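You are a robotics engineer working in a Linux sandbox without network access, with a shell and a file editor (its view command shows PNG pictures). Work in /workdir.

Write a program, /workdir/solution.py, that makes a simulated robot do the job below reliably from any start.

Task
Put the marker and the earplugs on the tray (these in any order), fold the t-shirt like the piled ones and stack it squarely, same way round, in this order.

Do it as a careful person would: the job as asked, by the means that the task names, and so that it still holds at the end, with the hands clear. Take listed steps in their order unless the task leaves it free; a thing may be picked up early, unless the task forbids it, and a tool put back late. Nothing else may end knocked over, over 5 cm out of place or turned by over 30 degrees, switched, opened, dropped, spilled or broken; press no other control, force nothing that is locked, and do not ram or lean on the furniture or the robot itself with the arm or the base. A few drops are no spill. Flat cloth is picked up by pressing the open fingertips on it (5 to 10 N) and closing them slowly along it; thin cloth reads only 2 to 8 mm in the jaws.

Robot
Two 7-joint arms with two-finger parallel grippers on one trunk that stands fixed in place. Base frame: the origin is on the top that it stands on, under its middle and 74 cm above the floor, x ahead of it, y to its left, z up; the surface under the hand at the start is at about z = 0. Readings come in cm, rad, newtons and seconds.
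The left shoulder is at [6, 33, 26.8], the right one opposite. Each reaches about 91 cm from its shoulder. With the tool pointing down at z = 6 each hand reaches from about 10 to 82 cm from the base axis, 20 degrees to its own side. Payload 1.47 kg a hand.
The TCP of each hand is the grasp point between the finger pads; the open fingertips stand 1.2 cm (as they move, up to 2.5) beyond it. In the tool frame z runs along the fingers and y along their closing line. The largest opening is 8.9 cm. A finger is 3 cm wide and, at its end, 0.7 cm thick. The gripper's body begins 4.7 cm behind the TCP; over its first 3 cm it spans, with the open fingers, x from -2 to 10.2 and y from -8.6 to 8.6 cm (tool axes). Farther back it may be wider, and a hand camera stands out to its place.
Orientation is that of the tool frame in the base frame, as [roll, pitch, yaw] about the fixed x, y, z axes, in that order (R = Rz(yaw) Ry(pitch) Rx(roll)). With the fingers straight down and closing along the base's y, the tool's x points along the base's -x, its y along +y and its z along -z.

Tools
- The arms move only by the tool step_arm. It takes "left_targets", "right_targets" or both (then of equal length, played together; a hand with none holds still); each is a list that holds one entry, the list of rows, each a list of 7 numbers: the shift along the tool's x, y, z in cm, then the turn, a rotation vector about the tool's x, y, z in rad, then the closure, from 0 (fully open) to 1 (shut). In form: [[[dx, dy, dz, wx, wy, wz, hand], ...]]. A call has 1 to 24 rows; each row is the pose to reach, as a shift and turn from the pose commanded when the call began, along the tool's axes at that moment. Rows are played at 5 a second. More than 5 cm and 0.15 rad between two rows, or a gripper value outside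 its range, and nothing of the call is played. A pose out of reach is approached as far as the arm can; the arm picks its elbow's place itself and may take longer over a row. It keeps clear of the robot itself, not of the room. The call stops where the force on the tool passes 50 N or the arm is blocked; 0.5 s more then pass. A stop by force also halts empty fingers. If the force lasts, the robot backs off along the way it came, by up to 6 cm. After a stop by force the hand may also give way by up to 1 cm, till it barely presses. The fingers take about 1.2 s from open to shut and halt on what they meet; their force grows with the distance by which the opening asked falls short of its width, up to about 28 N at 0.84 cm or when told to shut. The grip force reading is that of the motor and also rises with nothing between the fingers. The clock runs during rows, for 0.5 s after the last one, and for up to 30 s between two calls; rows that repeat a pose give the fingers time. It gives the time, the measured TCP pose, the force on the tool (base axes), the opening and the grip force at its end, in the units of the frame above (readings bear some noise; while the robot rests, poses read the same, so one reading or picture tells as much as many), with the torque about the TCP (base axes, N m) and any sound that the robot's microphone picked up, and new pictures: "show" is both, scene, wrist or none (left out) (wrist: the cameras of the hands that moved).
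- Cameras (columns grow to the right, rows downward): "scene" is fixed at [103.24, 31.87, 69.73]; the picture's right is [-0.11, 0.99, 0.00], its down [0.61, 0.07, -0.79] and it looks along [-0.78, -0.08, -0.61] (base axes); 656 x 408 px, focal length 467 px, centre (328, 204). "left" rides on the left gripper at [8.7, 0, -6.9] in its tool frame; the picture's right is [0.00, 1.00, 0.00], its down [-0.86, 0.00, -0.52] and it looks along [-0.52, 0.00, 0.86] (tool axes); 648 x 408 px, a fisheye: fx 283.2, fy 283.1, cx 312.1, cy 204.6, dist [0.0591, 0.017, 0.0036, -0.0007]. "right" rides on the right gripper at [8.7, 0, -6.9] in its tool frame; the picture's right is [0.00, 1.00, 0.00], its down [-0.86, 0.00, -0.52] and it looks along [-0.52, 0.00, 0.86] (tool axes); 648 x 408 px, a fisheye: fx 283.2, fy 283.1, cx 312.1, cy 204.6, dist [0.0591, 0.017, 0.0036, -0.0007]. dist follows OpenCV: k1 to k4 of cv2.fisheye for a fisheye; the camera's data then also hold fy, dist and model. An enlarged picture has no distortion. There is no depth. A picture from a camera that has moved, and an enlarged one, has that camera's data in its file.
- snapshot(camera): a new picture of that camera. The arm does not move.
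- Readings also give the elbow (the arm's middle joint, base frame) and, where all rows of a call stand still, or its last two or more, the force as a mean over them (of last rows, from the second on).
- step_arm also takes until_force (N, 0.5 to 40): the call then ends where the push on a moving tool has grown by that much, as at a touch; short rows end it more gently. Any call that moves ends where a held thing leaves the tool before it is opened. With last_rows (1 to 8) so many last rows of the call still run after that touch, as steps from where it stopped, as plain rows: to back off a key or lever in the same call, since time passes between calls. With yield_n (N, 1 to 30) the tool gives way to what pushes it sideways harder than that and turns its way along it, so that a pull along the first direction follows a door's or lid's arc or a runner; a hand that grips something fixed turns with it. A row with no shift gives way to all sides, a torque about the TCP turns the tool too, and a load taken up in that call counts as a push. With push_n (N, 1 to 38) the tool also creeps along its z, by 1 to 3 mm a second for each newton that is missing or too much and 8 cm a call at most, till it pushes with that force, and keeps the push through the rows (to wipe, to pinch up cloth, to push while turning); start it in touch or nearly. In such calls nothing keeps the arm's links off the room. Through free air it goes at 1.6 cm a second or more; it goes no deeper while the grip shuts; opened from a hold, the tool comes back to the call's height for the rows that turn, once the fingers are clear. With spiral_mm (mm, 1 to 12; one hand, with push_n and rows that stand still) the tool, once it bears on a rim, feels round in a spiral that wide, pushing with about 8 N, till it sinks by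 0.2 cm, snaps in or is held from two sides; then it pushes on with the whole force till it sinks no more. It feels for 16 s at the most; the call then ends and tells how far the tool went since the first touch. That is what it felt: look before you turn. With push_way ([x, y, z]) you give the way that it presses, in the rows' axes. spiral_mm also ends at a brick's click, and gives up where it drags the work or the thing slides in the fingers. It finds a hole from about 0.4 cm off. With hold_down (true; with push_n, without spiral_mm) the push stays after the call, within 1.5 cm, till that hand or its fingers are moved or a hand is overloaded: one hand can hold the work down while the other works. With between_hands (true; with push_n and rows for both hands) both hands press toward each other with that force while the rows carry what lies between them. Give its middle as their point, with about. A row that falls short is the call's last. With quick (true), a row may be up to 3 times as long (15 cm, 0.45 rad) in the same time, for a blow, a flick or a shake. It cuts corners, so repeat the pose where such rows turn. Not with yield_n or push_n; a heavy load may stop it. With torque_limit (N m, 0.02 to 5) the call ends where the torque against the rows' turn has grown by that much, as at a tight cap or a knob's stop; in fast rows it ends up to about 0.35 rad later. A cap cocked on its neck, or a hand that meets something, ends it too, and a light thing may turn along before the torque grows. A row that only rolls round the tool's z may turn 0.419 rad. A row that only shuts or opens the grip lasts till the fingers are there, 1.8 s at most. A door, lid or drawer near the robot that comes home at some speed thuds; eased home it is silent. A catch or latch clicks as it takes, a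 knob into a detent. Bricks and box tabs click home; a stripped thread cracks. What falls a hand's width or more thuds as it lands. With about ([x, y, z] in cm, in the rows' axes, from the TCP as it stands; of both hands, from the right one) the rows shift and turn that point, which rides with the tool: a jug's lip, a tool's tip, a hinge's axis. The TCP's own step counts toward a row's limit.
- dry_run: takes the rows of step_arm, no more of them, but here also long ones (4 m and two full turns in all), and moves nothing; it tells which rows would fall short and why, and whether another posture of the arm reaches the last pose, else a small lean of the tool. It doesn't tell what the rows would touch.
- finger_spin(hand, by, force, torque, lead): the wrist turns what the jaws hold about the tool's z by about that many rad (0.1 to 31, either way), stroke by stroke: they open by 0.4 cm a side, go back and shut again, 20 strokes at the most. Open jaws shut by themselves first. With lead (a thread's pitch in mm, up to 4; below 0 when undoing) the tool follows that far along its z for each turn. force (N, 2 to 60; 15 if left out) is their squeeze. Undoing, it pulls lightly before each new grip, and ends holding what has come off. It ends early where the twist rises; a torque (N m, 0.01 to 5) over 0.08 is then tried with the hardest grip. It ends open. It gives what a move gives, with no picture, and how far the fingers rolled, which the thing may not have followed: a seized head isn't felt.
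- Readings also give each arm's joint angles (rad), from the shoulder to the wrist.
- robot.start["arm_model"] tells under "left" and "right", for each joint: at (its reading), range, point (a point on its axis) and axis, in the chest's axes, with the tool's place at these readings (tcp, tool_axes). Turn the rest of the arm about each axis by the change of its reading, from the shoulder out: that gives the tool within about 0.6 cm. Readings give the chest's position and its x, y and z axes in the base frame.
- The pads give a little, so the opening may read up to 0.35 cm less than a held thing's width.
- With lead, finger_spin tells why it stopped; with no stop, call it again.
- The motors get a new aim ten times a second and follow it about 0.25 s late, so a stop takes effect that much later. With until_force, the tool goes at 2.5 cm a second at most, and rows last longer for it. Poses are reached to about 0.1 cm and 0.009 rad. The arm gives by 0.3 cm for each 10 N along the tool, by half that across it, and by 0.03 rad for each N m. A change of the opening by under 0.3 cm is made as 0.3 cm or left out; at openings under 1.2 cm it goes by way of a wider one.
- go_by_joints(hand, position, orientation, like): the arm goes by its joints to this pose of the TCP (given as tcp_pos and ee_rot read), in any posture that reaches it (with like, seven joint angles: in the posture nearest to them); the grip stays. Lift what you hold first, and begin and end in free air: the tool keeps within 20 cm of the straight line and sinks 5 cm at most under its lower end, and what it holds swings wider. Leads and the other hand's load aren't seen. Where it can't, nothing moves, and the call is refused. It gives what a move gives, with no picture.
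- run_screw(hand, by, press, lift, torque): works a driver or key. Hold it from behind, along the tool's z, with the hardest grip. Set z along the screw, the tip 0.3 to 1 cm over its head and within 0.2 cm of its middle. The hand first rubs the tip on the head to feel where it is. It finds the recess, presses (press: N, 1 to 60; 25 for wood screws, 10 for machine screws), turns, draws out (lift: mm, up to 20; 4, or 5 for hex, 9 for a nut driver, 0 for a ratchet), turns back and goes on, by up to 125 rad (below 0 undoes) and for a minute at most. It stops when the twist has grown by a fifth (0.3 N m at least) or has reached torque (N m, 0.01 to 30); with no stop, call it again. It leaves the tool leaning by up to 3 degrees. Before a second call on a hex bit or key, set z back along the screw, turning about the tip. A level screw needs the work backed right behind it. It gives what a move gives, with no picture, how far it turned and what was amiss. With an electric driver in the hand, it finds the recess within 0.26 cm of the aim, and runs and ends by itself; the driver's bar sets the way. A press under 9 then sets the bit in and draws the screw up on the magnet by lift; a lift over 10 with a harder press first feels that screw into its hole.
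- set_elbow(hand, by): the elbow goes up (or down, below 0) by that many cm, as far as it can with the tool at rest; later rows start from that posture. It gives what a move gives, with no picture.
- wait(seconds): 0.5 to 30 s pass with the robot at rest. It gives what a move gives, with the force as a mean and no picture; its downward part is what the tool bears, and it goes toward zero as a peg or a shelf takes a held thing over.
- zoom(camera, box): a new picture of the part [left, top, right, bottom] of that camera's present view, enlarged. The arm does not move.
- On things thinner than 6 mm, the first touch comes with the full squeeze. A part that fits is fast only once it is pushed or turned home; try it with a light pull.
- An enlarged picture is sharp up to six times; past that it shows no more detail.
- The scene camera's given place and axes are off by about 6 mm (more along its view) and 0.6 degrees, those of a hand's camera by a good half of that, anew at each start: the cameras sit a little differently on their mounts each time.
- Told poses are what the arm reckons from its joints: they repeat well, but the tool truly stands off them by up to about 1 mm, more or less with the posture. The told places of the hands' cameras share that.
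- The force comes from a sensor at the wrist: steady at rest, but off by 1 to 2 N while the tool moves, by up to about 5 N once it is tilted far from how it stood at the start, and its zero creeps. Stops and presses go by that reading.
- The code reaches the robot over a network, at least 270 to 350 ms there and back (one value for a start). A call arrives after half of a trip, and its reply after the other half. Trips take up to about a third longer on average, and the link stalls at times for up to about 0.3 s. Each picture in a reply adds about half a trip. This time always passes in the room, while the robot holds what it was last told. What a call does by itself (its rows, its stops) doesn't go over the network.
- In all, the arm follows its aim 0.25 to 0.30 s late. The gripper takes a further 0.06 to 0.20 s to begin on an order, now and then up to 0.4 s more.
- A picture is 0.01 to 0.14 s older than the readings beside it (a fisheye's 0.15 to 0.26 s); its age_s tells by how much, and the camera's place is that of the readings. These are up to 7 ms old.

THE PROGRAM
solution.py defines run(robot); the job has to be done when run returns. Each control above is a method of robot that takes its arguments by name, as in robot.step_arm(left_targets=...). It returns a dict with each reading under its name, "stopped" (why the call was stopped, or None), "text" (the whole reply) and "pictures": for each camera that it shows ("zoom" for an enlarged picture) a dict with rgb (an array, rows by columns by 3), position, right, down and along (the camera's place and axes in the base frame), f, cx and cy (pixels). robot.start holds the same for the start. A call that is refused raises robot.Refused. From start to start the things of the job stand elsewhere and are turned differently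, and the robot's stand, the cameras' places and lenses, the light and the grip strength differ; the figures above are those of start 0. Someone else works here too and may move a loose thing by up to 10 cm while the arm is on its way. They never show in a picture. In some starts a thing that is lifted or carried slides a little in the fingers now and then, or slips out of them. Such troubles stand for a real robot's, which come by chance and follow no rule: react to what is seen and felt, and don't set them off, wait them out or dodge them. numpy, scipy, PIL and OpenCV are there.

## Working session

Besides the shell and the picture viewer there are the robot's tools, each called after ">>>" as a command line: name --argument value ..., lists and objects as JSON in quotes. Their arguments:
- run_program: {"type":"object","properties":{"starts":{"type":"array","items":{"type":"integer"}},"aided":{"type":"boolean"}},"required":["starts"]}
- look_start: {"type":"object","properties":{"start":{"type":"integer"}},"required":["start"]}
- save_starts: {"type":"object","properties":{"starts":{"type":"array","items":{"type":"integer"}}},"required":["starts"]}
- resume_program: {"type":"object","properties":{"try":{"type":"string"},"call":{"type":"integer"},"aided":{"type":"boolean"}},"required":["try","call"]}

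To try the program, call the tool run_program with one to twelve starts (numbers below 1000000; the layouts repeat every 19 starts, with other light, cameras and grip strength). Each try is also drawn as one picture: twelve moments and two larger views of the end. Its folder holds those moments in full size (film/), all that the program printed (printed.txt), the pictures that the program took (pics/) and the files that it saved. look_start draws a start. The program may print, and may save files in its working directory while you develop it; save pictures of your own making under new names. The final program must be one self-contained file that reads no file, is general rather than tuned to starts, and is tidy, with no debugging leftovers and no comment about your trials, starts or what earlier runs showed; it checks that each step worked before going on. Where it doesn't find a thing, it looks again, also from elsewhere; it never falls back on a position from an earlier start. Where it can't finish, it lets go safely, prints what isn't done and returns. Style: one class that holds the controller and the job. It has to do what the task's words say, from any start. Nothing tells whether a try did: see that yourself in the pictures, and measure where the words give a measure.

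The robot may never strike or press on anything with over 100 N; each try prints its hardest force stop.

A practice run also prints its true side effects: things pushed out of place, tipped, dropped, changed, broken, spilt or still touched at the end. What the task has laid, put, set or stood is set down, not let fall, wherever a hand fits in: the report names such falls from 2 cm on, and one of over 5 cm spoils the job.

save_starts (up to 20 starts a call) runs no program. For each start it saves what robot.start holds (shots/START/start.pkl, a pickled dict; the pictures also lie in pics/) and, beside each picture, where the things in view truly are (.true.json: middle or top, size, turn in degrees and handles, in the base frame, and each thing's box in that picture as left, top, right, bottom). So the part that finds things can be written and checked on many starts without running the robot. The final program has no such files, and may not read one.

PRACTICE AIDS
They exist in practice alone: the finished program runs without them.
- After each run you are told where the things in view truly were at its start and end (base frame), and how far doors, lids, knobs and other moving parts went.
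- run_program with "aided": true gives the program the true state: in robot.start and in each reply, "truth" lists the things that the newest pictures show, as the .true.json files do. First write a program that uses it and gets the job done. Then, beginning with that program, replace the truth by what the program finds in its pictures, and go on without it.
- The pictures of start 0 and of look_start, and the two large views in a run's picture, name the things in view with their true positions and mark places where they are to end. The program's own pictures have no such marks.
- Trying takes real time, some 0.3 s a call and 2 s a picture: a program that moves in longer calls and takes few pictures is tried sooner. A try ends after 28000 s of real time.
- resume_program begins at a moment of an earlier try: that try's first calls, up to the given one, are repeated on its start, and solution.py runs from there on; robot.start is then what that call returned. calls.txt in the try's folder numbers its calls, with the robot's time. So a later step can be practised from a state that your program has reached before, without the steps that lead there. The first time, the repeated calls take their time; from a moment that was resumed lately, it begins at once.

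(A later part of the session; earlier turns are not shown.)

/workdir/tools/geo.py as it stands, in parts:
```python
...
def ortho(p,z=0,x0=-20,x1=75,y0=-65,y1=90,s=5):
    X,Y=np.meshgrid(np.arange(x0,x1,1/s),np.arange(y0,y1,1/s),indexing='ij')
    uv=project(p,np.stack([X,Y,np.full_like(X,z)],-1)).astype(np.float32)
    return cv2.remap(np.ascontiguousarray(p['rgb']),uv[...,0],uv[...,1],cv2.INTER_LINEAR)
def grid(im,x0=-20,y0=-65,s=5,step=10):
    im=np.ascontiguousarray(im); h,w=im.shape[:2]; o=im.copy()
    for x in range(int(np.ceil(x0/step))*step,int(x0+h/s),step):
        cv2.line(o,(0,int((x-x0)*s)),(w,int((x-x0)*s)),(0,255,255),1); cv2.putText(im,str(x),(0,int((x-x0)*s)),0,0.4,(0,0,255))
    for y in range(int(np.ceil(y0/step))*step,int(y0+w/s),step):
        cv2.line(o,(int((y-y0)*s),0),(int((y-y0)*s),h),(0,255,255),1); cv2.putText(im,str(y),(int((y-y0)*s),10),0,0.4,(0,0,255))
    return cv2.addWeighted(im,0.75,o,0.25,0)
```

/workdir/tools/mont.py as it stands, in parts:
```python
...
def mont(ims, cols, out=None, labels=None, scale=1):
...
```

```bash
cd /workdir; cat tools/geo.py tools/show.py tools/mont.py; ls runs/005_start1 runs/005_start1/film; cat runs/005_start1/log.txt; cat shots/0/*.true.json | head -150
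```

```text
import numpy as np, cv2
def project(p, P):
    d=np.asarray(P,float)-np.asarray(p['position'])
    x=d@np.asarray(p['right']); y=d@np.asarray(p['down']); z=d@np.asarray(p['along'])
    if p.get('model')=='fisheye':
        r=np.hypot(x,y)+1e-9; th=np.arctan2(r,z); k=p['dist']; t2=th*th
        td=th*(1+t2*(k[0]+t2*(k[1]+t2*(k[2]+t2*k[3]))))
        u=p['cx']+p['f']*td*x/r; v=p['cy']+p['fy']*td*y/r
        bad=th>1.25
    else:
        bad=z<1e-3; z=np.where(bad,1,z)
        u=p['cx']+p['f']*x/z; v=p['cy']+p['f']*y/z
    return np.stack([np.where(bad,-1e4,u),np.where(bad,-1e4,v)],-1)
def ortho(p,z=0,x0=-20,x1=75,y0=-65,y1=90,s=5):
    X,Y=np.meshgrid(np.arange(x0,x1,1/s),np.arange(y0,y1,1/s),indexing='ij')
    uv=project(p,np.stack([X,Y,np.full_like(X,z)],-1)).astype(np.float32)
    return cv2.remap(np.ascontiguousarray(p['rgb']),uv[...,0],uv[...,1],cv2.INTER_LINEAR)
def grid(im,x0=-20,y0=-65,s=5,step=10):
    im=np.ascontiguousarray(im); h,w=im.shape[:2]; o=im.copy()
    for x in range(int(np.ceil(x0/step))*step,int(x0+h/s),step):
        cv2.line(o,(0,int((x-x0)*s)),(w,int((x-x0)*s)),(0,255,255),1); cv2.putText(im,str(x),(0,int((x-x0)*s)),0,0.4,(0,0,255))
    for y in range(int(np.ceil(y0/step))*step,int(y0+w/s),step):
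        cv2.line(o,(int((y-y0)*s),0),(int((y-y0)*s),h),(0,255,255),1); cv2.putText(im,str(y),(int((y-y0)*s),10),0,0.4,(0,0,255))
    return cv2.addWeighted(im,0.75,o,0.25,0)
"""show.py out cols scale spec... ; spec = run/startdir:name:cam (o prefix: ortho)"""
import sys,glob,pickle; sys.path.insert(0,'/workdir/tools')
from mont import *; from geo import *
out,cols,scale=sys.argv[1],int(sys.argv[2]),float(sys.argv[3]); ims=[];L=[]
for sp in sys.argv[4:]:
    run,ks,names,cams=sp.split(':')
    for k in ks.split(','):
        for name in names.split(','):
            for f in sorted(glob.glob(f'/workdir/runs/{run}_start{k}/*{name}.pkl')):
                d=pickle.load(open(f,'rb'))
                for c in cams.split(','):
                    p=d['pictures'].get(c.lstrip('o'))
                    if p is None: continue
                    ims.append(grid(ortho(p,0.5,5,73,-50,58,6)[:,:,::-1],5,-50,6) if c[0]=='o' else p['rgb'][:,:,::-1]); L.append(f'{k} {f.split("/")[-1][:-4]}')
mont(ims,cols,'/workdir/view/'+out+'.png',L,scale)
import sys, cv2, numpy as np
def mont(ims, cols, out=None, labels=None, scale=1):
    h=max(i.shape[0] for i in ims); w=max(i.shape[1] for i in ims)
    rows=(len(ims)+cols-1)//cols
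    M=np.zeros((rows*h,cols*w,3),np.uint8)
    for k,i in enumerate(ims):
        if i.ndim==2: i=cv2.cvtColor(i,cv2.COLOR_GRAY2BGR)
        i=i.copy()
        if labels: cv2.putText(i,str(labels[k]),(5,22),0,0.7,(0,0,255),2)
        M[k//cols*h:k//cols*h+i.shape[0],k%cols*w:k%cols*w+i.shape[1]]=i
    if scale!=1: M=cv2.resize(M,None,fx=scale,fy=scale,interpolation=cv2.INTER_AREA if scale<1 else cv2.INTER_CUBIC)
    if out: cv2.imwrite(out,M)
    return M
if __name__=='__main__':
    out=sys.argv[1]; cols=int(sys.argv[2]); scale=float(sys.argv[3]); fs=sys.argv[4:]
    mont([cv2.imread(f) for f in fs],cols,out,[f.split('/')[-1][:-4] for f in fs],scale)
runs/005_start1:
005_hang.pkl
007_laid.pkl
012_taut.pkl
013_diag.pkl
016_free.pkl
021_taut.pkl
022_T.pkl
024_end.pkl
calls.txt
film
film.png
log.txt
pics
printed.txt
solution.py

runs/005_start1/film:
00_0s.png
01_5s.png
02_10s.png
03_20s.png
04_27s.png
05_32s.png
06_35s.png
07_42s.png
08_59s.png
09_71s.png
10_78s.png
11_78s.png
#1 t=3.0/3 ready |L 48.0 40.0 36.0 w8.88 F -0.1 -0.2 0.0 |R 48.0 -24.1 35.9 w8.88 F -0.1 0.2 0.0 
#3 t=6.6/30 down |L 38.4 25.9 2.9 w4.04 F 0.2 -0.3 2.6 |R 48.0 -24.0 36.0 w8.88 F -0.4 0.3 -0.1 stopped in row 1 (left hand): the force on the tool changed by as much as was asked; the c
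#4 t=10.1/95 closed 1 |L 38.4 25.9 2.9 w0.28 F -0.3 -0.7 3.2 |R 48.0 -24.0 36.0 w8.88 F 0.0 0.2 0.1 
    hang H,S [[36.9, 7.9, 14.6], [46.8, 1.0, 37.6], [41.3, -1.4, 93.3], [46.5, 4.8, 23.7]] N [40.6, -9.0, 56.4] 0.07
#5 t=15.0/201 hang |L 39.6 0.3 92.0 w0.28 F 0.5 -0.5 -1.9 |R 46.0 -30.0 29.9 w8.88 F -0.1 0.2 0.2 
    laid H,S [[33.4, 1.5, 0.2], [48.7, 12.0, 0.7], [45.2, 29.6, 44.7], [43.0, 6.2, 0.1]] N [39.4, 20.0, 10.3] 0.16
#7 t=19.9/261 laid 0 77.4 |L 44.8 30.2 47.4 w0.28 F -0.1 -0.3 -1.0 |R 44.0 -14.0 27.9 w8.88 F 0.5 0.8 -0.2 
#9 t=23.7/304 down |L 44.8 30.2 47.4 w0.28 F -0.1 -0.3 -0.7 |R 34.2 3.0 3.4 w4.04 F -0.9 -0.2 3.5 stopped in row 1 (right hand): the force on the tool changed by as much as was asked; the 
#10 t=27.0/351 closed 1 |L 44.8 30.2 47.4 w0.28 F -0.3 -0.2 -0.7 |R 34.2 2.9 3.4 w0.2 F -0.2 0.8 2.3 
#11 t=30.3/408 spread |L 51.6 43.1 62.0 w0.28 F -0.2 -3.0 -0.2 |R 52.0 -27.1 61.9 w0.2 F 0.1 3.5 -0.4 
#12 t=32.5/438 taut |L 51.7 45.1 62.0 w0.28 F 0.0 -4.9 -0.4 |R 52.0 -28.9 61.8 w0.16 F -0.4 5.4 -0.8 stopped in row 4 (left hand): the force on the tool changed by as much as was asked; the c
    taut H,S [[50.4, -24.4, 45.8], [57.0, -4.0, 35.3], [53.9, 45.3, 60.4], [50.0, -7.0, 16.5]] N [52.1, 27.9, 26.7] 0.16
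    diag H,S [[33.0, -25.3, 13.1], [40.3, -4.2, 3.2], [34.2, 43.3, 25.3], [51.6, -7.7, 0.4]] N [43.2, 25.8, 0.2] 0.3
#13 t=35.4/473 diag 3 |L 33.8 43.4 27.9 w0.24 F -0.3 -2.5 -0.4 |R 33.9 -27.0 28.1 w0.16 F -0.5 2.1 -0.3 
    free H,S [[23.7, -17.1, 4.4], [38.3, -0.4, 3.1], [34.3, 43.3, 25.4], [49.6, -6.8, 0.1]] N [44.4, 26.7, 0.2] 0.37
#18 t=46.6/601 down |L 33.8 43.5 28.0 w0.24 F -0.2 -0.5 -0.3 |R 48.9 -6.1 2.8 w4.0 F 0.1 0.3 2.1 stopped in row 1 (right hand): the force on the tool changed by as much as was asked; the 
#19 t=59.3/749 closed 1 |L 33.8 43.5 28.0 w0.24 F -0.3 -0.3 -0.2 |R 48.7 -6.2 2.9 w0.64 F -0.5 0.0 3.1 
#20 t=62.8/793 spread |L 51.7 39.1 70.1 w0.24 F -0.2 -0.7 -0.4 |R 51.8 -23.1 70.0 w0.32 F -0.6 0.6 -1.2 
#21 t=65.5/822 taut |L 51.7 42.8 70.0 w0.24 F -0.1 -2.4 -0.4 |R 51.8 -26.6 70.0 w0.32 F -0.5 3.0 -0.5 stopped in row 5 (left hand): the force on the tool changed by as much as was asked; the c
    taut H,S [[55.6, -17.7, 18.7], [53.8, 26.9, 17.4], [54.3, 43.0, 69.1], [54.6, -26.3, 69.8]] N [55.8, 7.2, 55.3] 0.13
#22 t=70.8/881 T |L 30.2 41.9 16.1 w0.24 F -0.1 -1.3 -0.2 |R 29.9 -25.9 16.0 w0.32 F 0.1 1.6 -0.1 
    T H,S [[65.2, -19.2, -6.0], [65.6, 25.5, -7.0], [30.5, 41.7, 13.4], [30.9, -26.1, 13.4]] N [35.2, 6.0, 2.5] 0.54
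    end H,S [[65.2, -19.4, -6.0], [65.5, 25.6, -7.0], [28.9, 38.8, 2.2], [29.3, -26.5, 6.0]] N [35.7, 6.1, 0.6] 0.6
#24 t=77.5/916 end |L 50.1 26.1 45.0 w8.88 F -0.3 -0.1 0.3 |R 49.9 -10.2 44.9 w8.84 F -0.7 0.1 0.4 cat: 'shots/0/*.true.json': No such file or directory
```

View /workdir/start0/pics/000_scene.png

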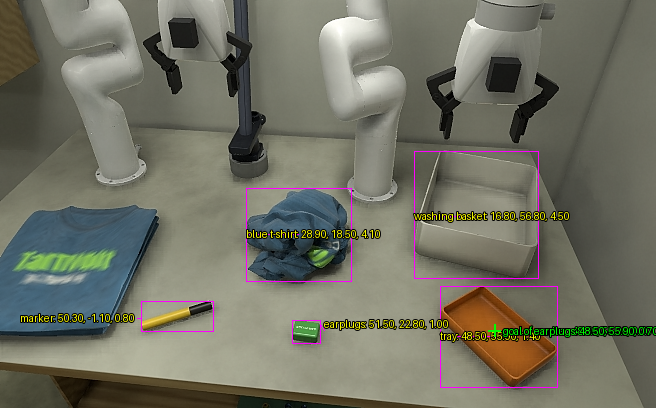

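```bash
cd /workdir; ls shots/0 shots/0/pics; cat shots/0/pics/*scene*.true.json | python3 -c "import json,sys; print(json.dumps(json.load(sys.stdin))[:3000])"; python3 tools/show.py a 3 0.9 005:1,4,5:taut,T,end:scene
```

```text
shots/0:
pics
start.pkl

shots/0/pics:
000_left.json
000_left.png
000_left.true.json
000_right.json
000_right.png
000_right.true.json
000_scene.json
000_scene.png
000_scene.true.json
{"time_s": 0.0, "things": [{"name": "marker", "centre": [50.3, -1.1, 0.8], "size": [12.4, 2.0, 1.7], "yaw": 120.0, "tilt": 34, "foot_top_z": [-0.5, 2.0], "box": [141, 301, 213, 331]}, {"name": "tray", "centre": [48.5, 55.9, 1.4], "size": [17.0, 11.0, 2.8], "yaw": -141.0, "tilt": 0, "foot_top_z": [0.0, 2.8], "box": [440, 286, 557, 387]}, {"name": "earplugs", "centre": [51.5, 22.8, 1.0], "size": [4.5, 3.2, 2.0], "yaw": -93.0, "tilt": 0, "foot_top_z": [0.0, 2.0], "box": [292, 320, 320, 343]}, {"name": "blue t-shirt", "centre": [28.9, 18.5, 4.1], "corners": [[39.2, 11.4, 0.9], [35.4, 27.0, 5.8], [18.8, 24.9, 0.8], [21.4, 5.5, 0.9]], "top_z": 13.1, "own_corners": [[19.4, 17.2, 0.9], [29.7, 20.7, 0.1], [20.3, 7.8, 0.8], [21.3, 24.9, 0.1]], "lies_open": 0.12, "neck": [39.5, 15.0, 0.4], "box": [246, 188, 351, 281]}, {"name": "washing basket", "centre": [16.8, 56.8, 4.5], "size": [30.0, 23.0, 9.0], "yaw": 167.0, "tilt": 0, "foot_top_z": [0.0, 9.0], "box": [414, 151, 538, 278]}]}
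```

View /workdir/view/a.png

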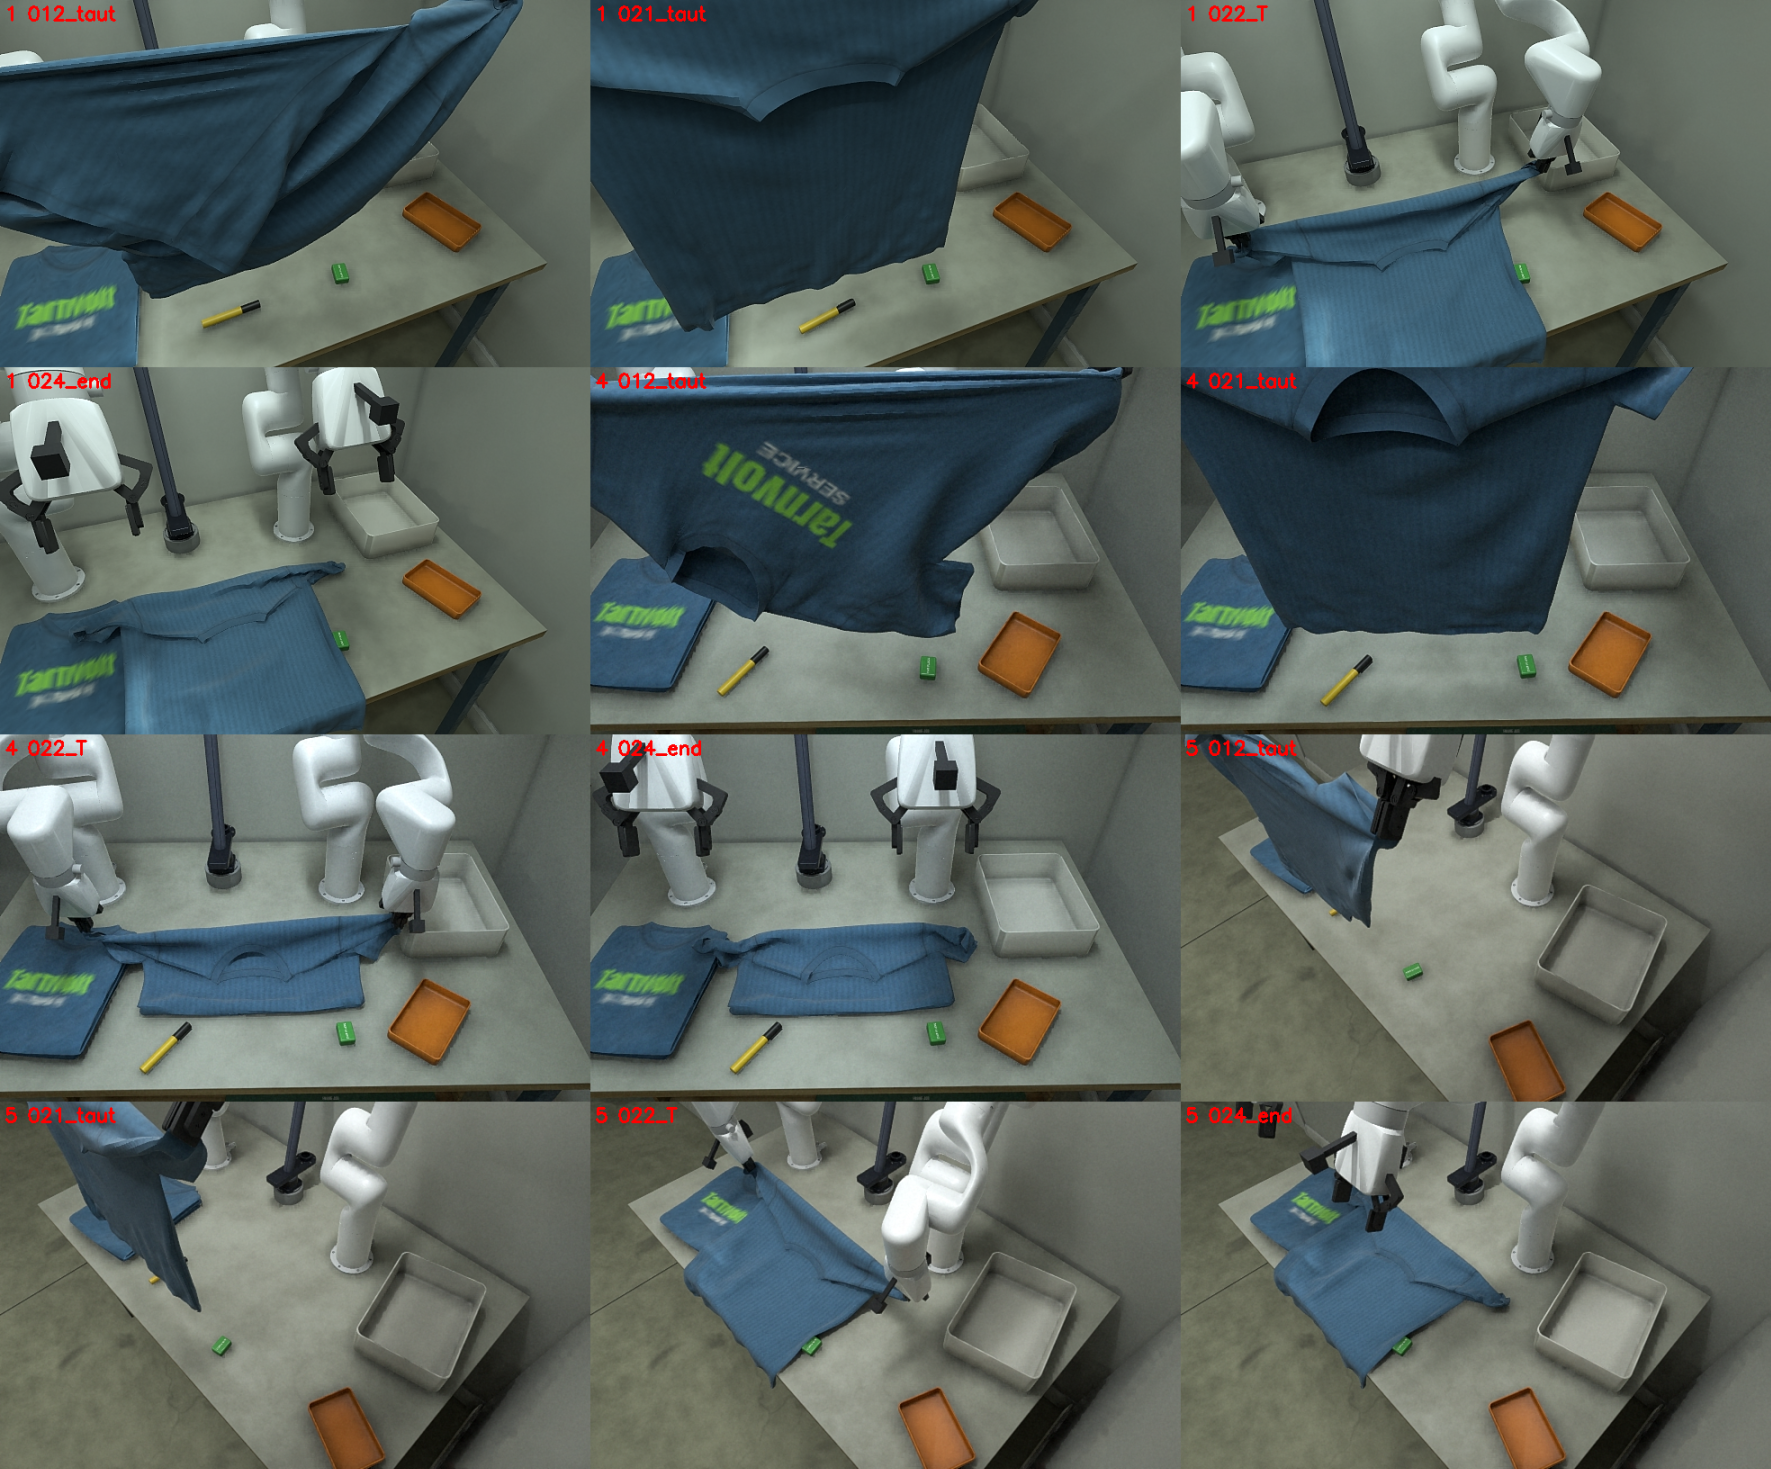

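```bash
cd /workdir; python3 tools/show.py a 3 0.9 005:1,4,5:diag:scene,oscene 005:1,4,5:free:oscene; grep -h "diag H\|free H" runs/005_start{1,4,5}/log.txt
```

```text
    diag H,S [[33.0, -25.3, 13.1], [40.3, -4.2, 3.2], [34.2, 43.3, 25.3], [51.6, -7.7, 0.4]] N [43.2, 25.8, 0.2] 0.3
    free H,S [[23.7, -17.1, 4.4], [38.3, -0.4, 3.1], [34.3, 43.3, 25.4], [49.6, -6.8, 0.1]] N [44.4, 26.7, 0.2] 0.37
    diag H,S [[30.9, 39.2, 24.5], [26.9, 22.4, 0.3], [33.4, -26.2, 25.5], [57.1, 27.2, 0.3]] N [46.2, -7.6, 1.3] 0.35
    free H,S [[25.4, 30.7, 1.9], [25.9, 16.8, 0.2], [33.3, -26.2, 25.3], [54.7, 25.5, 2.0]] N [47.2, -8.6, 2.2] 0.39
    diag H,S [[32.0, -22.2, 25.7], [36.8, -10.7, 12.9], [34.7, 41.8, 25.7], [55.4, -8.6, 0.1]] N [44.4, 25.5, 0.3] 0.31
    free H,S [[27.4, -2.3, 2.0], [35.5, -2.0, 1.2], [34.7, 41.8, 25.8], [52.2, -6.4, 0.1]] N [46.7, 28.2, 0.1] 0.37
```

View /workdir/view/a.png

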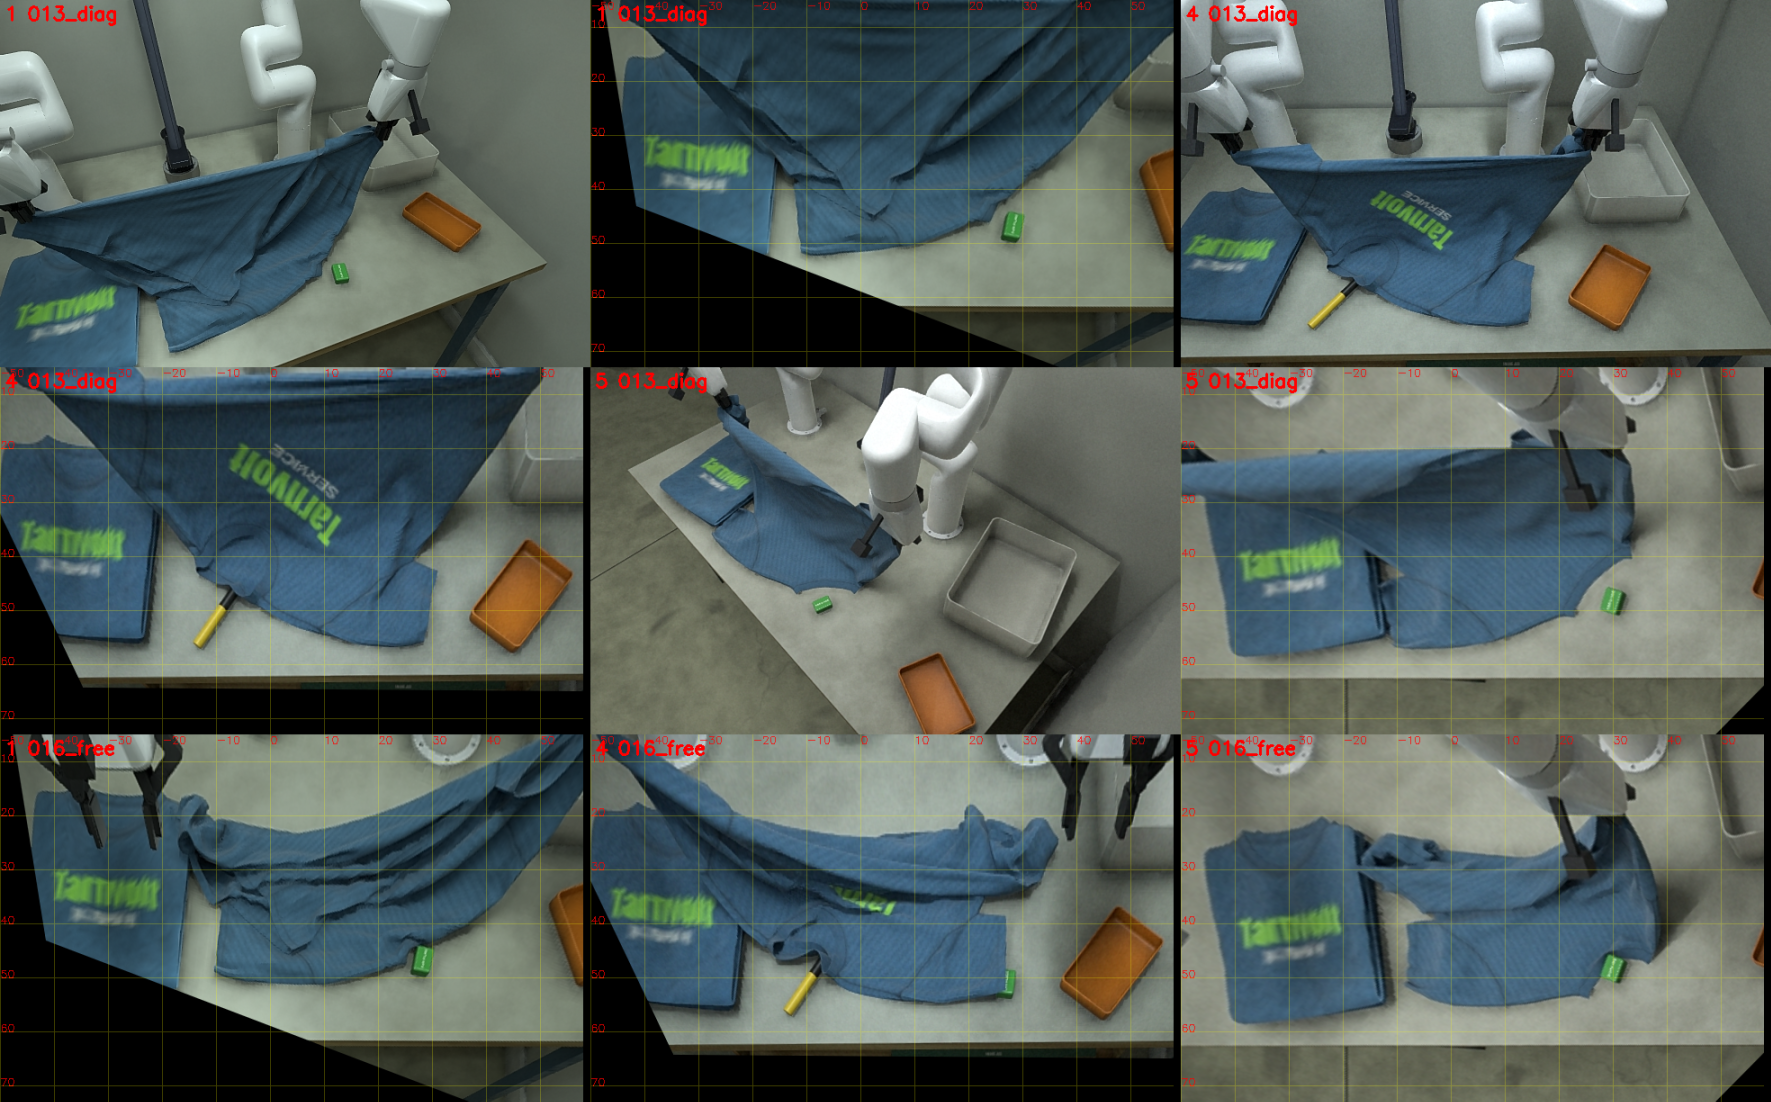

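```bash
cd /workdir; cat > /tmp/o.py <<'E'
import sys,pickle,glob; sys.path.insert(0,'tools')
from geo import *; from mont import *
ims=[]
for f,c in (('runs/005_start5/013_diag.pkl','scene'),('runs/005_start4/013_diag.pkl','scene'),('runs/005_start1/024_end.pkl','scene'),('runs/005_start1/024_end.pkl','left')):
    d=pickle.load(open(f,'rb')); im=grid(ortho(d['pictures'][c],0.4,20,70,-32,45,11)[:,:,::-1],20,-32,11,5)
    T=[t for t in d['truth'] if 'shirt' in t['name'] and 'neck' in t][0]
    for p in T['own_corners']+[T['neck']]: cv2.circle(im,(int((p[1]+32)*11),int((p[0]-20)*11)),4,(0,0,255),-1)
    ims.append(im); print([ (t['name'],t['centre']) for t in d['truth']])
mont(ims,2,'view/a.png')
E
python3 /tmp/o.py; cat tools/check.py; sed -n 1,200p tools/fake.py
```

```text
[('tray', [45.5, 64.7, 1.4]), ('earplugs', [48.5, 29.2, 1.0]), ('blue t-shirt', [37.3, 4.2, 13.4]), ('folded work shirt', [39.6, -28.2, 2.9]), ('folded work shirt', [38.2, -29.7, 0.9]), ('washing basket', [11.7, 59.9, 4.5])]
[('marker', [52.1, -8.9, 0.8]), ('tray', [49.1, 47.2, 1.4]), ('blue t-shirt', [37.0, 12.6, 11.7]), ('folded work shirt', [38.1, -33.1, 2.9]), ('folded work shirt', [36.5, -32.8, 0.9]), ('washing basket', [16.3, 56.8, 4.5])]
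[('tray', [43.0, 60.0, 1.4]), ('earplugs', [48.5, 28.4, 1.0]), ('blue t-shirt', [38.1, 5.1, 1.0])]
[('tray', [43.0, 60.0, 1.4]), ('earplugs', [48.5, 28.4, 1.0]), ('blue t-shirt', [38.1, 5.1, 1.0])]
import sys,os,json; sys.path.insert(0,'/workdir/tools')
from fake import *
os.makedirs('/tmp/w',exist_ok=True)
src=open('/workdir/solution.py').read()
for k in map(int,sys.argv[1:]):
    r=Fake(k); r.start['truth']=json.load(open(f'/workdir/shots/{k}/pics/000_scene.true.json'))['things']
    r.truth=[{'name':'blue t-shirt','own_corners':[[40,8,5],[45,12,35],[45,8,90],[48,8,22]],'neck':[45,8,50],'lies_open':0,'centre':[40,10,3]}]
    os.chdir('/tmp/w'); g={}; exec(src,g); print('start',k); g['run'](r); print('  time',round(r.t,1),'calls',r.n)
    os.system(f'cp log.txt log{k}.txt')
"""kinematic stand-in for the robot, to check motions offline"""
import numpy as np, pickle, sys
sys.path.insert(0,'/workdir/tools')
from kin import *
def segd(a,b,c,d):
    t=np.linspace(0,1,8)[:,None]; A=a+(b-a)*t; B=c+(d-c)*t
    return np.linalg.norm(A[:,None]-B[None],axis=2).min()
class Fake:
    class Refused(Exception): pass
    def __init__(s,k=0,verbose=True):
        s.start=pickle.load(open(f'/workdir/shots/{k}/start.pkl','rb')); s.v=verbose
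        s.arm={h:Arm(s.start['arm_model'][h]) for h in ('left','right')}
        s.j={h:s.arm[h].at.copy() for h in s.arm}; s.g={h:0 for h in s.arm}; s.t=0; s.n=0; s.truth=[]
        s.cmd={h:s.arm[h].fk(s.j[h])[:2] for h in s.arm}
    def links(s,h):
        c,C,P,A=s.arm[h].fk(s.j[h]); z=C[:,2]; x=C[:,0]
        return [(P[1],P[3],6.5),(P[3],P[5],5.5),(P[5],c-z*26,5),(c-z*26,c-z*9,4.8),(c-z*8+x*8,c-z*8+x*8,2.5),(c-z*6,c+z*1.5,1.8),(P[1]-[0,0,26],P[1],6)]
    def reply(s):
        r={'t':s.t,'stopped':None,'text':'','pictures':s.start['pictures'],'truth':s.truth}
        for h in s.arm:
            c,C,P,A=s.arm[h].fk(s.j[h])
            r.update({h+'_tcp_pos':c.round(2).tolist(),h+'_ee_rot':Rot.from_matrix(C).as_euler('xyz').tolist(),h+'_ft_force':[0,0,0],h+'_gripper_width':round(max(0.4,8.9*(1-s.g[h])),2),h+'_joint angles':s.j[h].tolist(),h+'_elbow':P[3].tolist(),h+'_grasp_force':0})
        return r
    def step_arm(s,left_targets=None,right_targets=None,quick=False,**kw):
        T={h:np.array(t[0]) for h,t in (('left',left_targets),('right',right_targets)) if t is not None}
        n=len(next(iter(T.values()))); assert n<=24; s.n+=1; W={}
        def warn(k,v,i): 
            if k not in W or v<W[k][0]: W[k]=(round(float(v),2),i+1)
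        base=dict(s.cmd)
        for i in range(n):
            for h,t in T.items():
                p=base[h][0]+base[h][1]@t[i,:3]; R=base[h][1]@Rot.from_rotvec(t[i,3:6]).as_matrix()
                d=np.linalg.norm(p-s.cmd[h][0]); rv=Rot.from_matrix(s.cmd[h][1].T@R).as_rotvec(); f=3 if quick else 1
                assert d<=5*f and np.linalg.norm(rv)<=0.15*f,(d,rv)
                for u in (0.5,1):
                    s.j[h],e=s.arm[h].ik(s.j[h],s.cmd[h][0]+(p-s.cmd[h][0])*u,s.cmd[h][1]@Rot.from_rotvec(rv*u).as_matrix())
                s.cmd[h]=(p,R); s.g[h]=t[i,6]
                if e>0.3: warn(h+' short',-e,i)
                m=np.minimum(s.j[h]-s.arm[h].rng[:,0],s.arm[h].rng[:,1]-s.j[h])
                if m.min()<0.15: warn(f'{h} lim{m.argmin()+1}',m.min(),i)
                L=s.links(h); el=L[1][0]
                if el[0]<-9: warn(h+' wall',el[0],i)
                if h=='right' and el[0]<0 and el[1]<-44: warn('shelf',el[1],i)
                lo=min(min(a[2],b[2])-r for a,b,r in L[1:5] if min(a[0],b[0])<70) if any(min(a[0],b[0])<70 for a,b,r in L[1:5]) else 9
                if lo<1: warn(h+' table',lo,i)
                pole=min(segd(a,b,np.array([0,0,0.]),np.array([0,0,90.]))-r-3 for a,b,r in L[:6])
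                if pole<2: warn(h+' pole',pole,i)
                own=min(segd(a,b,*L[6][:2])-r-6 for a,b,r in L[2:6])
                if own<2: warn(h+' own',own,i)
            gap=min(segd(a,b,c,d)-r-q for a,b,r in s.links('left') for c,d,q in s.links('right'))
            if gap<3: warn('arms',gap,i)
        s.t+=n*0.2+0.85
        if W and s.v: print('  !! call',s.n,W)
        return s.reply()
    def snapshot(s,camera): s.t+=0.5; return s.reply()
    def zoom(s,**k): return s.reply()
```

View /workdir/view/a.png

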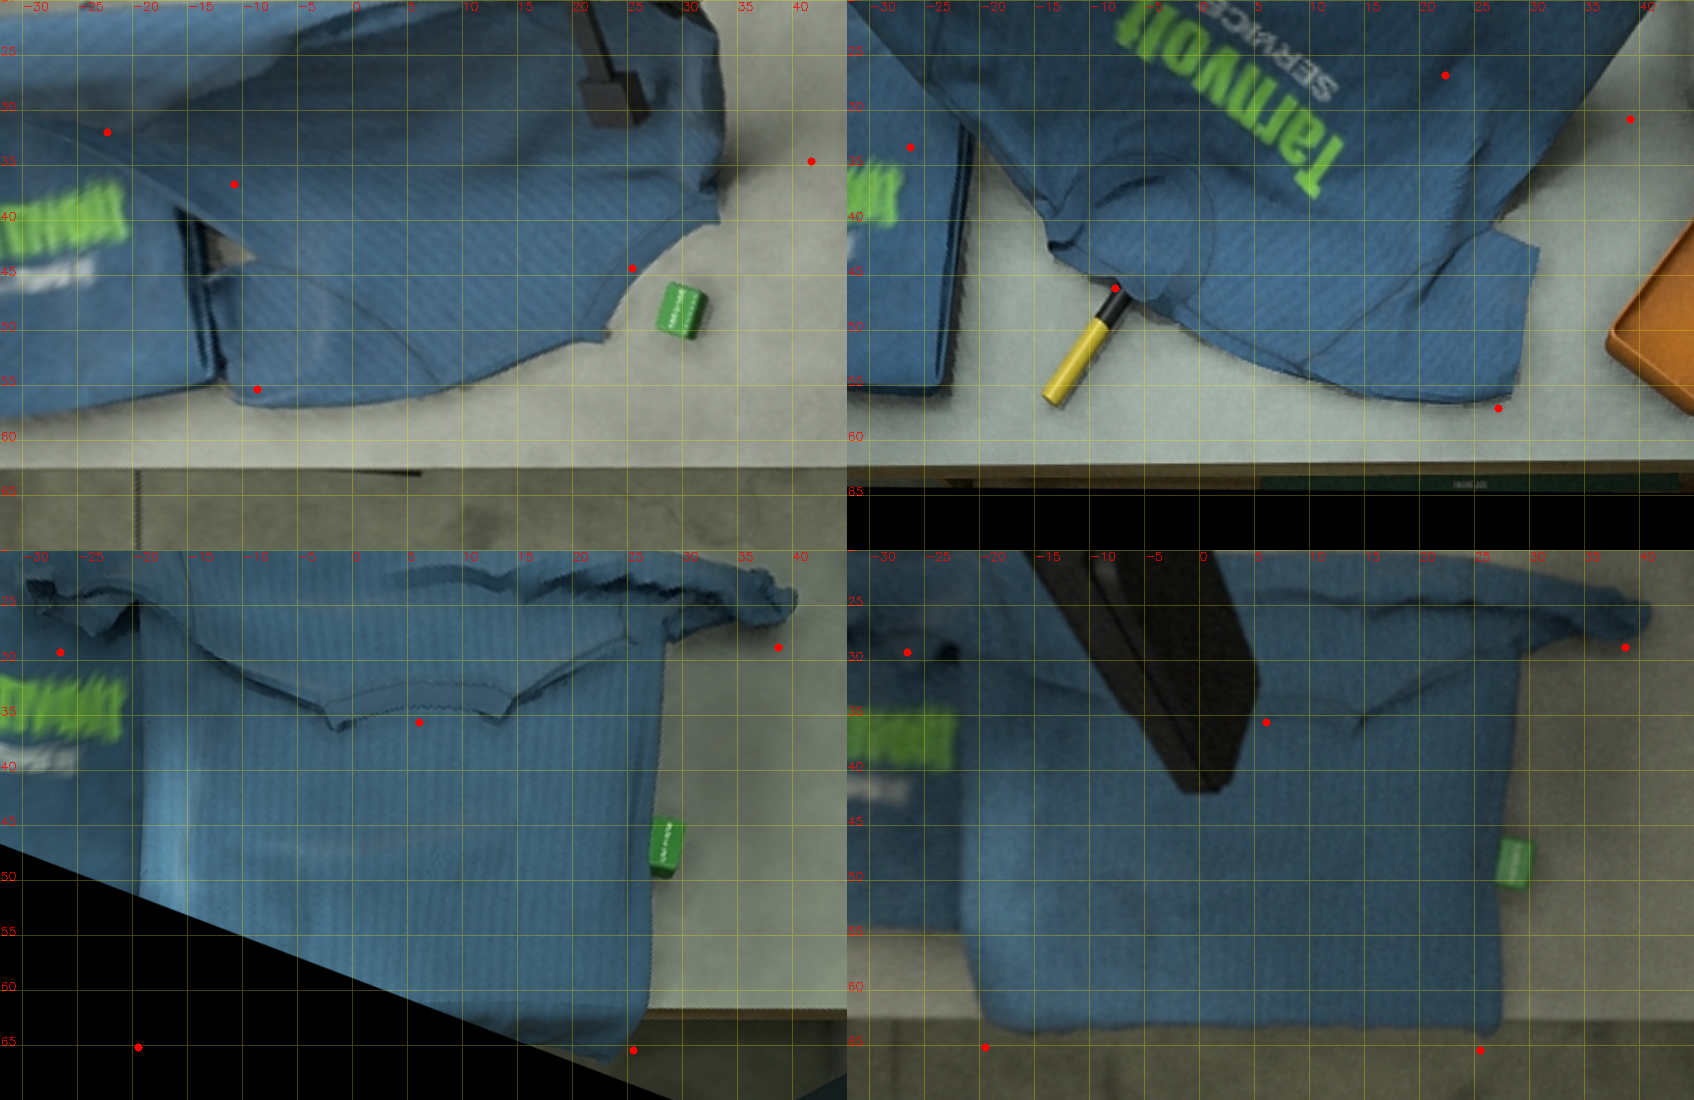

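```bash
cd /workdir; python3 - <<'E'
import json,glob
for k in range(19):
    D={}
    for f in glob.glob(f'shots/{k}/pics/*.true.json'):
        for t in json.load(open(f))['things']:
            if 'folded' in t['name'] or 'tray' in t['name'] or 'bask' in t['name']: D[(t['name'],round(t['centre'][2]))]=t
    print(k,[(n[0][:4],t['centre'][:2],t.get('size'),t.get('yaw')) for n,t in sorted(D.items())])
E
grep -h -i "fold" runs/005_start4/printed.txt | head; python3 - <<'E'
import pickle
d=pickle.load(open('/workdir/runs/005_start4/024_end.pkl','rb')) if False else None
import glob
for f in sorted(glob.glob('/workdir/runs/005_start4/*end.pkl')): print(pickle.load(open(f,'rb'))['truth'])
E
```

```text
0 [('tray', [48.5, 55.9], [17.0, 11.0, 2.8], -141.0), ('wash', [16.8, 56.8], [30.0, 23.0, 9.0], 167.0)]
1 [('fold', [35.9, -28.2], [28.6, 37.2, 2.0], 85.0), ('tray', [43.0, 60.0], [17.0, 11.0, 2.8], -160.0), ('wash', [11.5, 59.3], [30.0, 23.0, 9.0], 178.0)]
2 [('tray', [47.8, 55.6], [17.0, 11.0, 2.8], 130.0), ('wash', [15.2, 56.9], [30.0, 23.0, 9.0], 163.0)]
3 [('tray', [51.0, 50.3], [17.0, 11.0, 2.8], -126.0), ('wash', [20.1, 57.1], [30.0, 23.0, 9.0], -174.0)]
4 [('tray', [49.1, 47.2], [17.0, 11.0, 2.8], -38.0), ('wash', [16.3, 56.8], [30.0, 23.0, 9.0], -179.0)]
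5 [('fold', [38.2, -29.7], [28.6, 37.2, 2.0], 96.0), ('fold', [39.6, -28.2], [28.6, 37.2, 2.0], 99.0), ('tray', [45.5, 64.7], [17.0, 11.0, 2.8], 68.0), ('wash', [11.7, 59.9], [30.0, 23.0, 9.0], -167.0)]
6 [('fold', [37.3, -23.9], [28.6, 37.2, 2.0], 106.0), ('tray', [46.7, 66.3], [17.0, 11.0, 2.8], 146.0), ('wash', [11.6, 67.7], [30.0, 23.0, 9.0], -177.0)]
7 [('fold', [42.1, -27.8], [28.6, 37.2, 2.0], 92.0), ('tray', [51.4, 63.2], [17.0, 11.0, 2.8], 102.0), ('wash', [21.0, 58.7], [30.0, 23.0, 9.0], 163.0)]
8 [('tray', [42.6, 56.2], [17.0, 11.0, 2.8], -2.0), ('wash', [13.6, 58.7], [30.0, 23.0, 9.0], 167.0)]
9 [('tray', [45.1, 62.5], [17.0, 11.0, 2.8], 179.0), ('wash', [15.9, 57.2], [30.0, 23.0, 9.0], -176.0)]
10 [('tray', [48.0, 51.0], [17.0, 11.0, 2.8], -55.0), ('wash', [17.9, 59.8], [30.0, 23.0, 9.0], -178.0)]
11 [('tray', [43.2, 54.8], [17.0, 11.0, 2.8], -34.0), ('wash', [14.9, 58.1], [30.0, 23.0, 9.0], 176.0)]
12 [('tray', [49.9, 55.7], [17.0, 11.0, 2.8], 18.0), ('wash', [16.7, 59.1], [30.0, 23.0, 9.0], -178.0)]
13 [('tray', [48.6, 59.2], [17.0, 11.0, 2.8], -38.0), ('wash', [19.1, 56.3], [30.0, 23.0, 9.0], -174.0)]
14 [('tray', [44.0, 58.0], [17.0, 11.0, 2.8], -139.0), ('wash', [12.1, 60.3], [30.0, 23.0, 9.0], 175.0)]
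15 [('tray', [45.8, 51.5], [17.0, 11.0, 2.8], -15.0), ('wash', [16.1, 56.5], [30.0, 23.0, 9.0], -175.0)]
16 [('tray', [44.2, 49.4], [17.0, 11.0, 2.8], -76.0), ('wash', [14.3, 58.8], [30.0, 23.0, 9.0], -173.0)]
17 [('tray', [43.7, 52.7], [17.0, 11.0, 2.8], -72.0), ('wash', [14.2, 58.7], [30.0, 23.0, 9.0], 159.0)]
18 [('tray', [50.6, 57.1], [17.0, 11.0, 2.8], -75.0), ('wash', [21.8, 55.9], [30.0, 23.0, 9.0], 174.0)]
[{'name': 'marker', 'centre': [54.4, -5.7, 0.8], 'size': [12.4, 2.0, 1.7], 'yaw': 145.0, 'tilt': 146, 'foot_top_z': [-0.5, 2.0]}, {'name': 'tray', 'centre': [49.1, 47.2, 1.4], 'size': [17.0, 11.0, 2.8], 'yaw': -38.0, 'tilt': 0, 'foot_top_z': [0.0, 2.8]}, {'name': 'earplugs', 'centre': [51.9, 29.7, 1.0], 'size': [4.5, 3.2, 2.0], 'yaw': -174.0, 'tilt': 0, 'foot_top_z': [0.0, 2.0]}, {'name': 'blue t-shirt', 'centre': [32.4, 9.9, 1.4], 'corners': [[46.0, -13.3, 2.4], [44.8, 33.7, 0.7], [26.0, 42.6, 0.2], [31.6, -24.1, 5.7]], 'top_z': 7.6, 'own_corners': [[25.3, 29.2, 0.7], [25.8, -9.1, 0.2], [31.2, -23.7, 4.6], [29.7, 38.0, 2.7]], 'lies_open': 0.36, 'neck': [36.9, 9.8, 1.0]}]
```

```bash
cd /workdir; cat > /tmp/o.py <<'E'
import sys,pickle,glob,json; sys.path.insert(0,'tools')
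from geo import *; from mont import *
ims=[]
for k in (5,7,6):
    d=pickle.load(open(f'shots/{k}/start.pkl','rb')); im=grid(ortho(d['pictures']['scene'],3.8,15,65,-50,-5,13)[:,:,::-1],15,-50,13,5)
    for t in json.load(open(f'shots/{k}/pics/000_scene.true.json'))['things']:
        if 'folded' in t['name']:
            print(k,t)
            b=cv2.boxPoints((((t['centre'][1]+50)*13,(t['centre'][0]-15)*13),(28.6*13,37.2*13),90-t['yaw'])); cv2.polylines(im,[b.astype(int)],True,(0,0,255) if t['centre'][2]>2 else (255,0,255))
    ims.append(im)
mont(ims,3,'view/a.png')
E
python3 /tmp/o.py
```

```text
5 {'name': 'folded work shirt', 'centre': [39.6, -28.2, 2.9], 'size': [28.6, 37.2, 2.0], 'yaw': 99.0, 'tilt': 0, 'foot_top_z': [2.0, 3.9], 'box': [77, 75, 223, 175]}
5 {'name': 'folded work shirt', 'centre': [38.2, -29.7, 0.9], 'size': [28.6, 37.2, 2.0], 'yaw': 96.0, 'tilt': 0, 'foot_top_z': [-0.4, 2.2], 'box': [107, 80, 225, 178]}
7 {'name': 'folded work shirt', 'centre': [42.1, -27.8, 2.9], 'size': [28.6, 37.2, 2.0], 'yaw': 92.0, 'tilt': 0, 'foot_top_z': [2.0, 3.9], 'box': [6, 241, 151, 381]}
6 {'name': 'folded work shirt', 'centre': [37.3, -23.9, 2.9], 'size': [28.6, 37.2, 2.0], 'yaw': 106.0, 'tilt': 0, 'foot_top_z': [2.0, 3.9], 'box': [10, 144, 167, 256]}
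```

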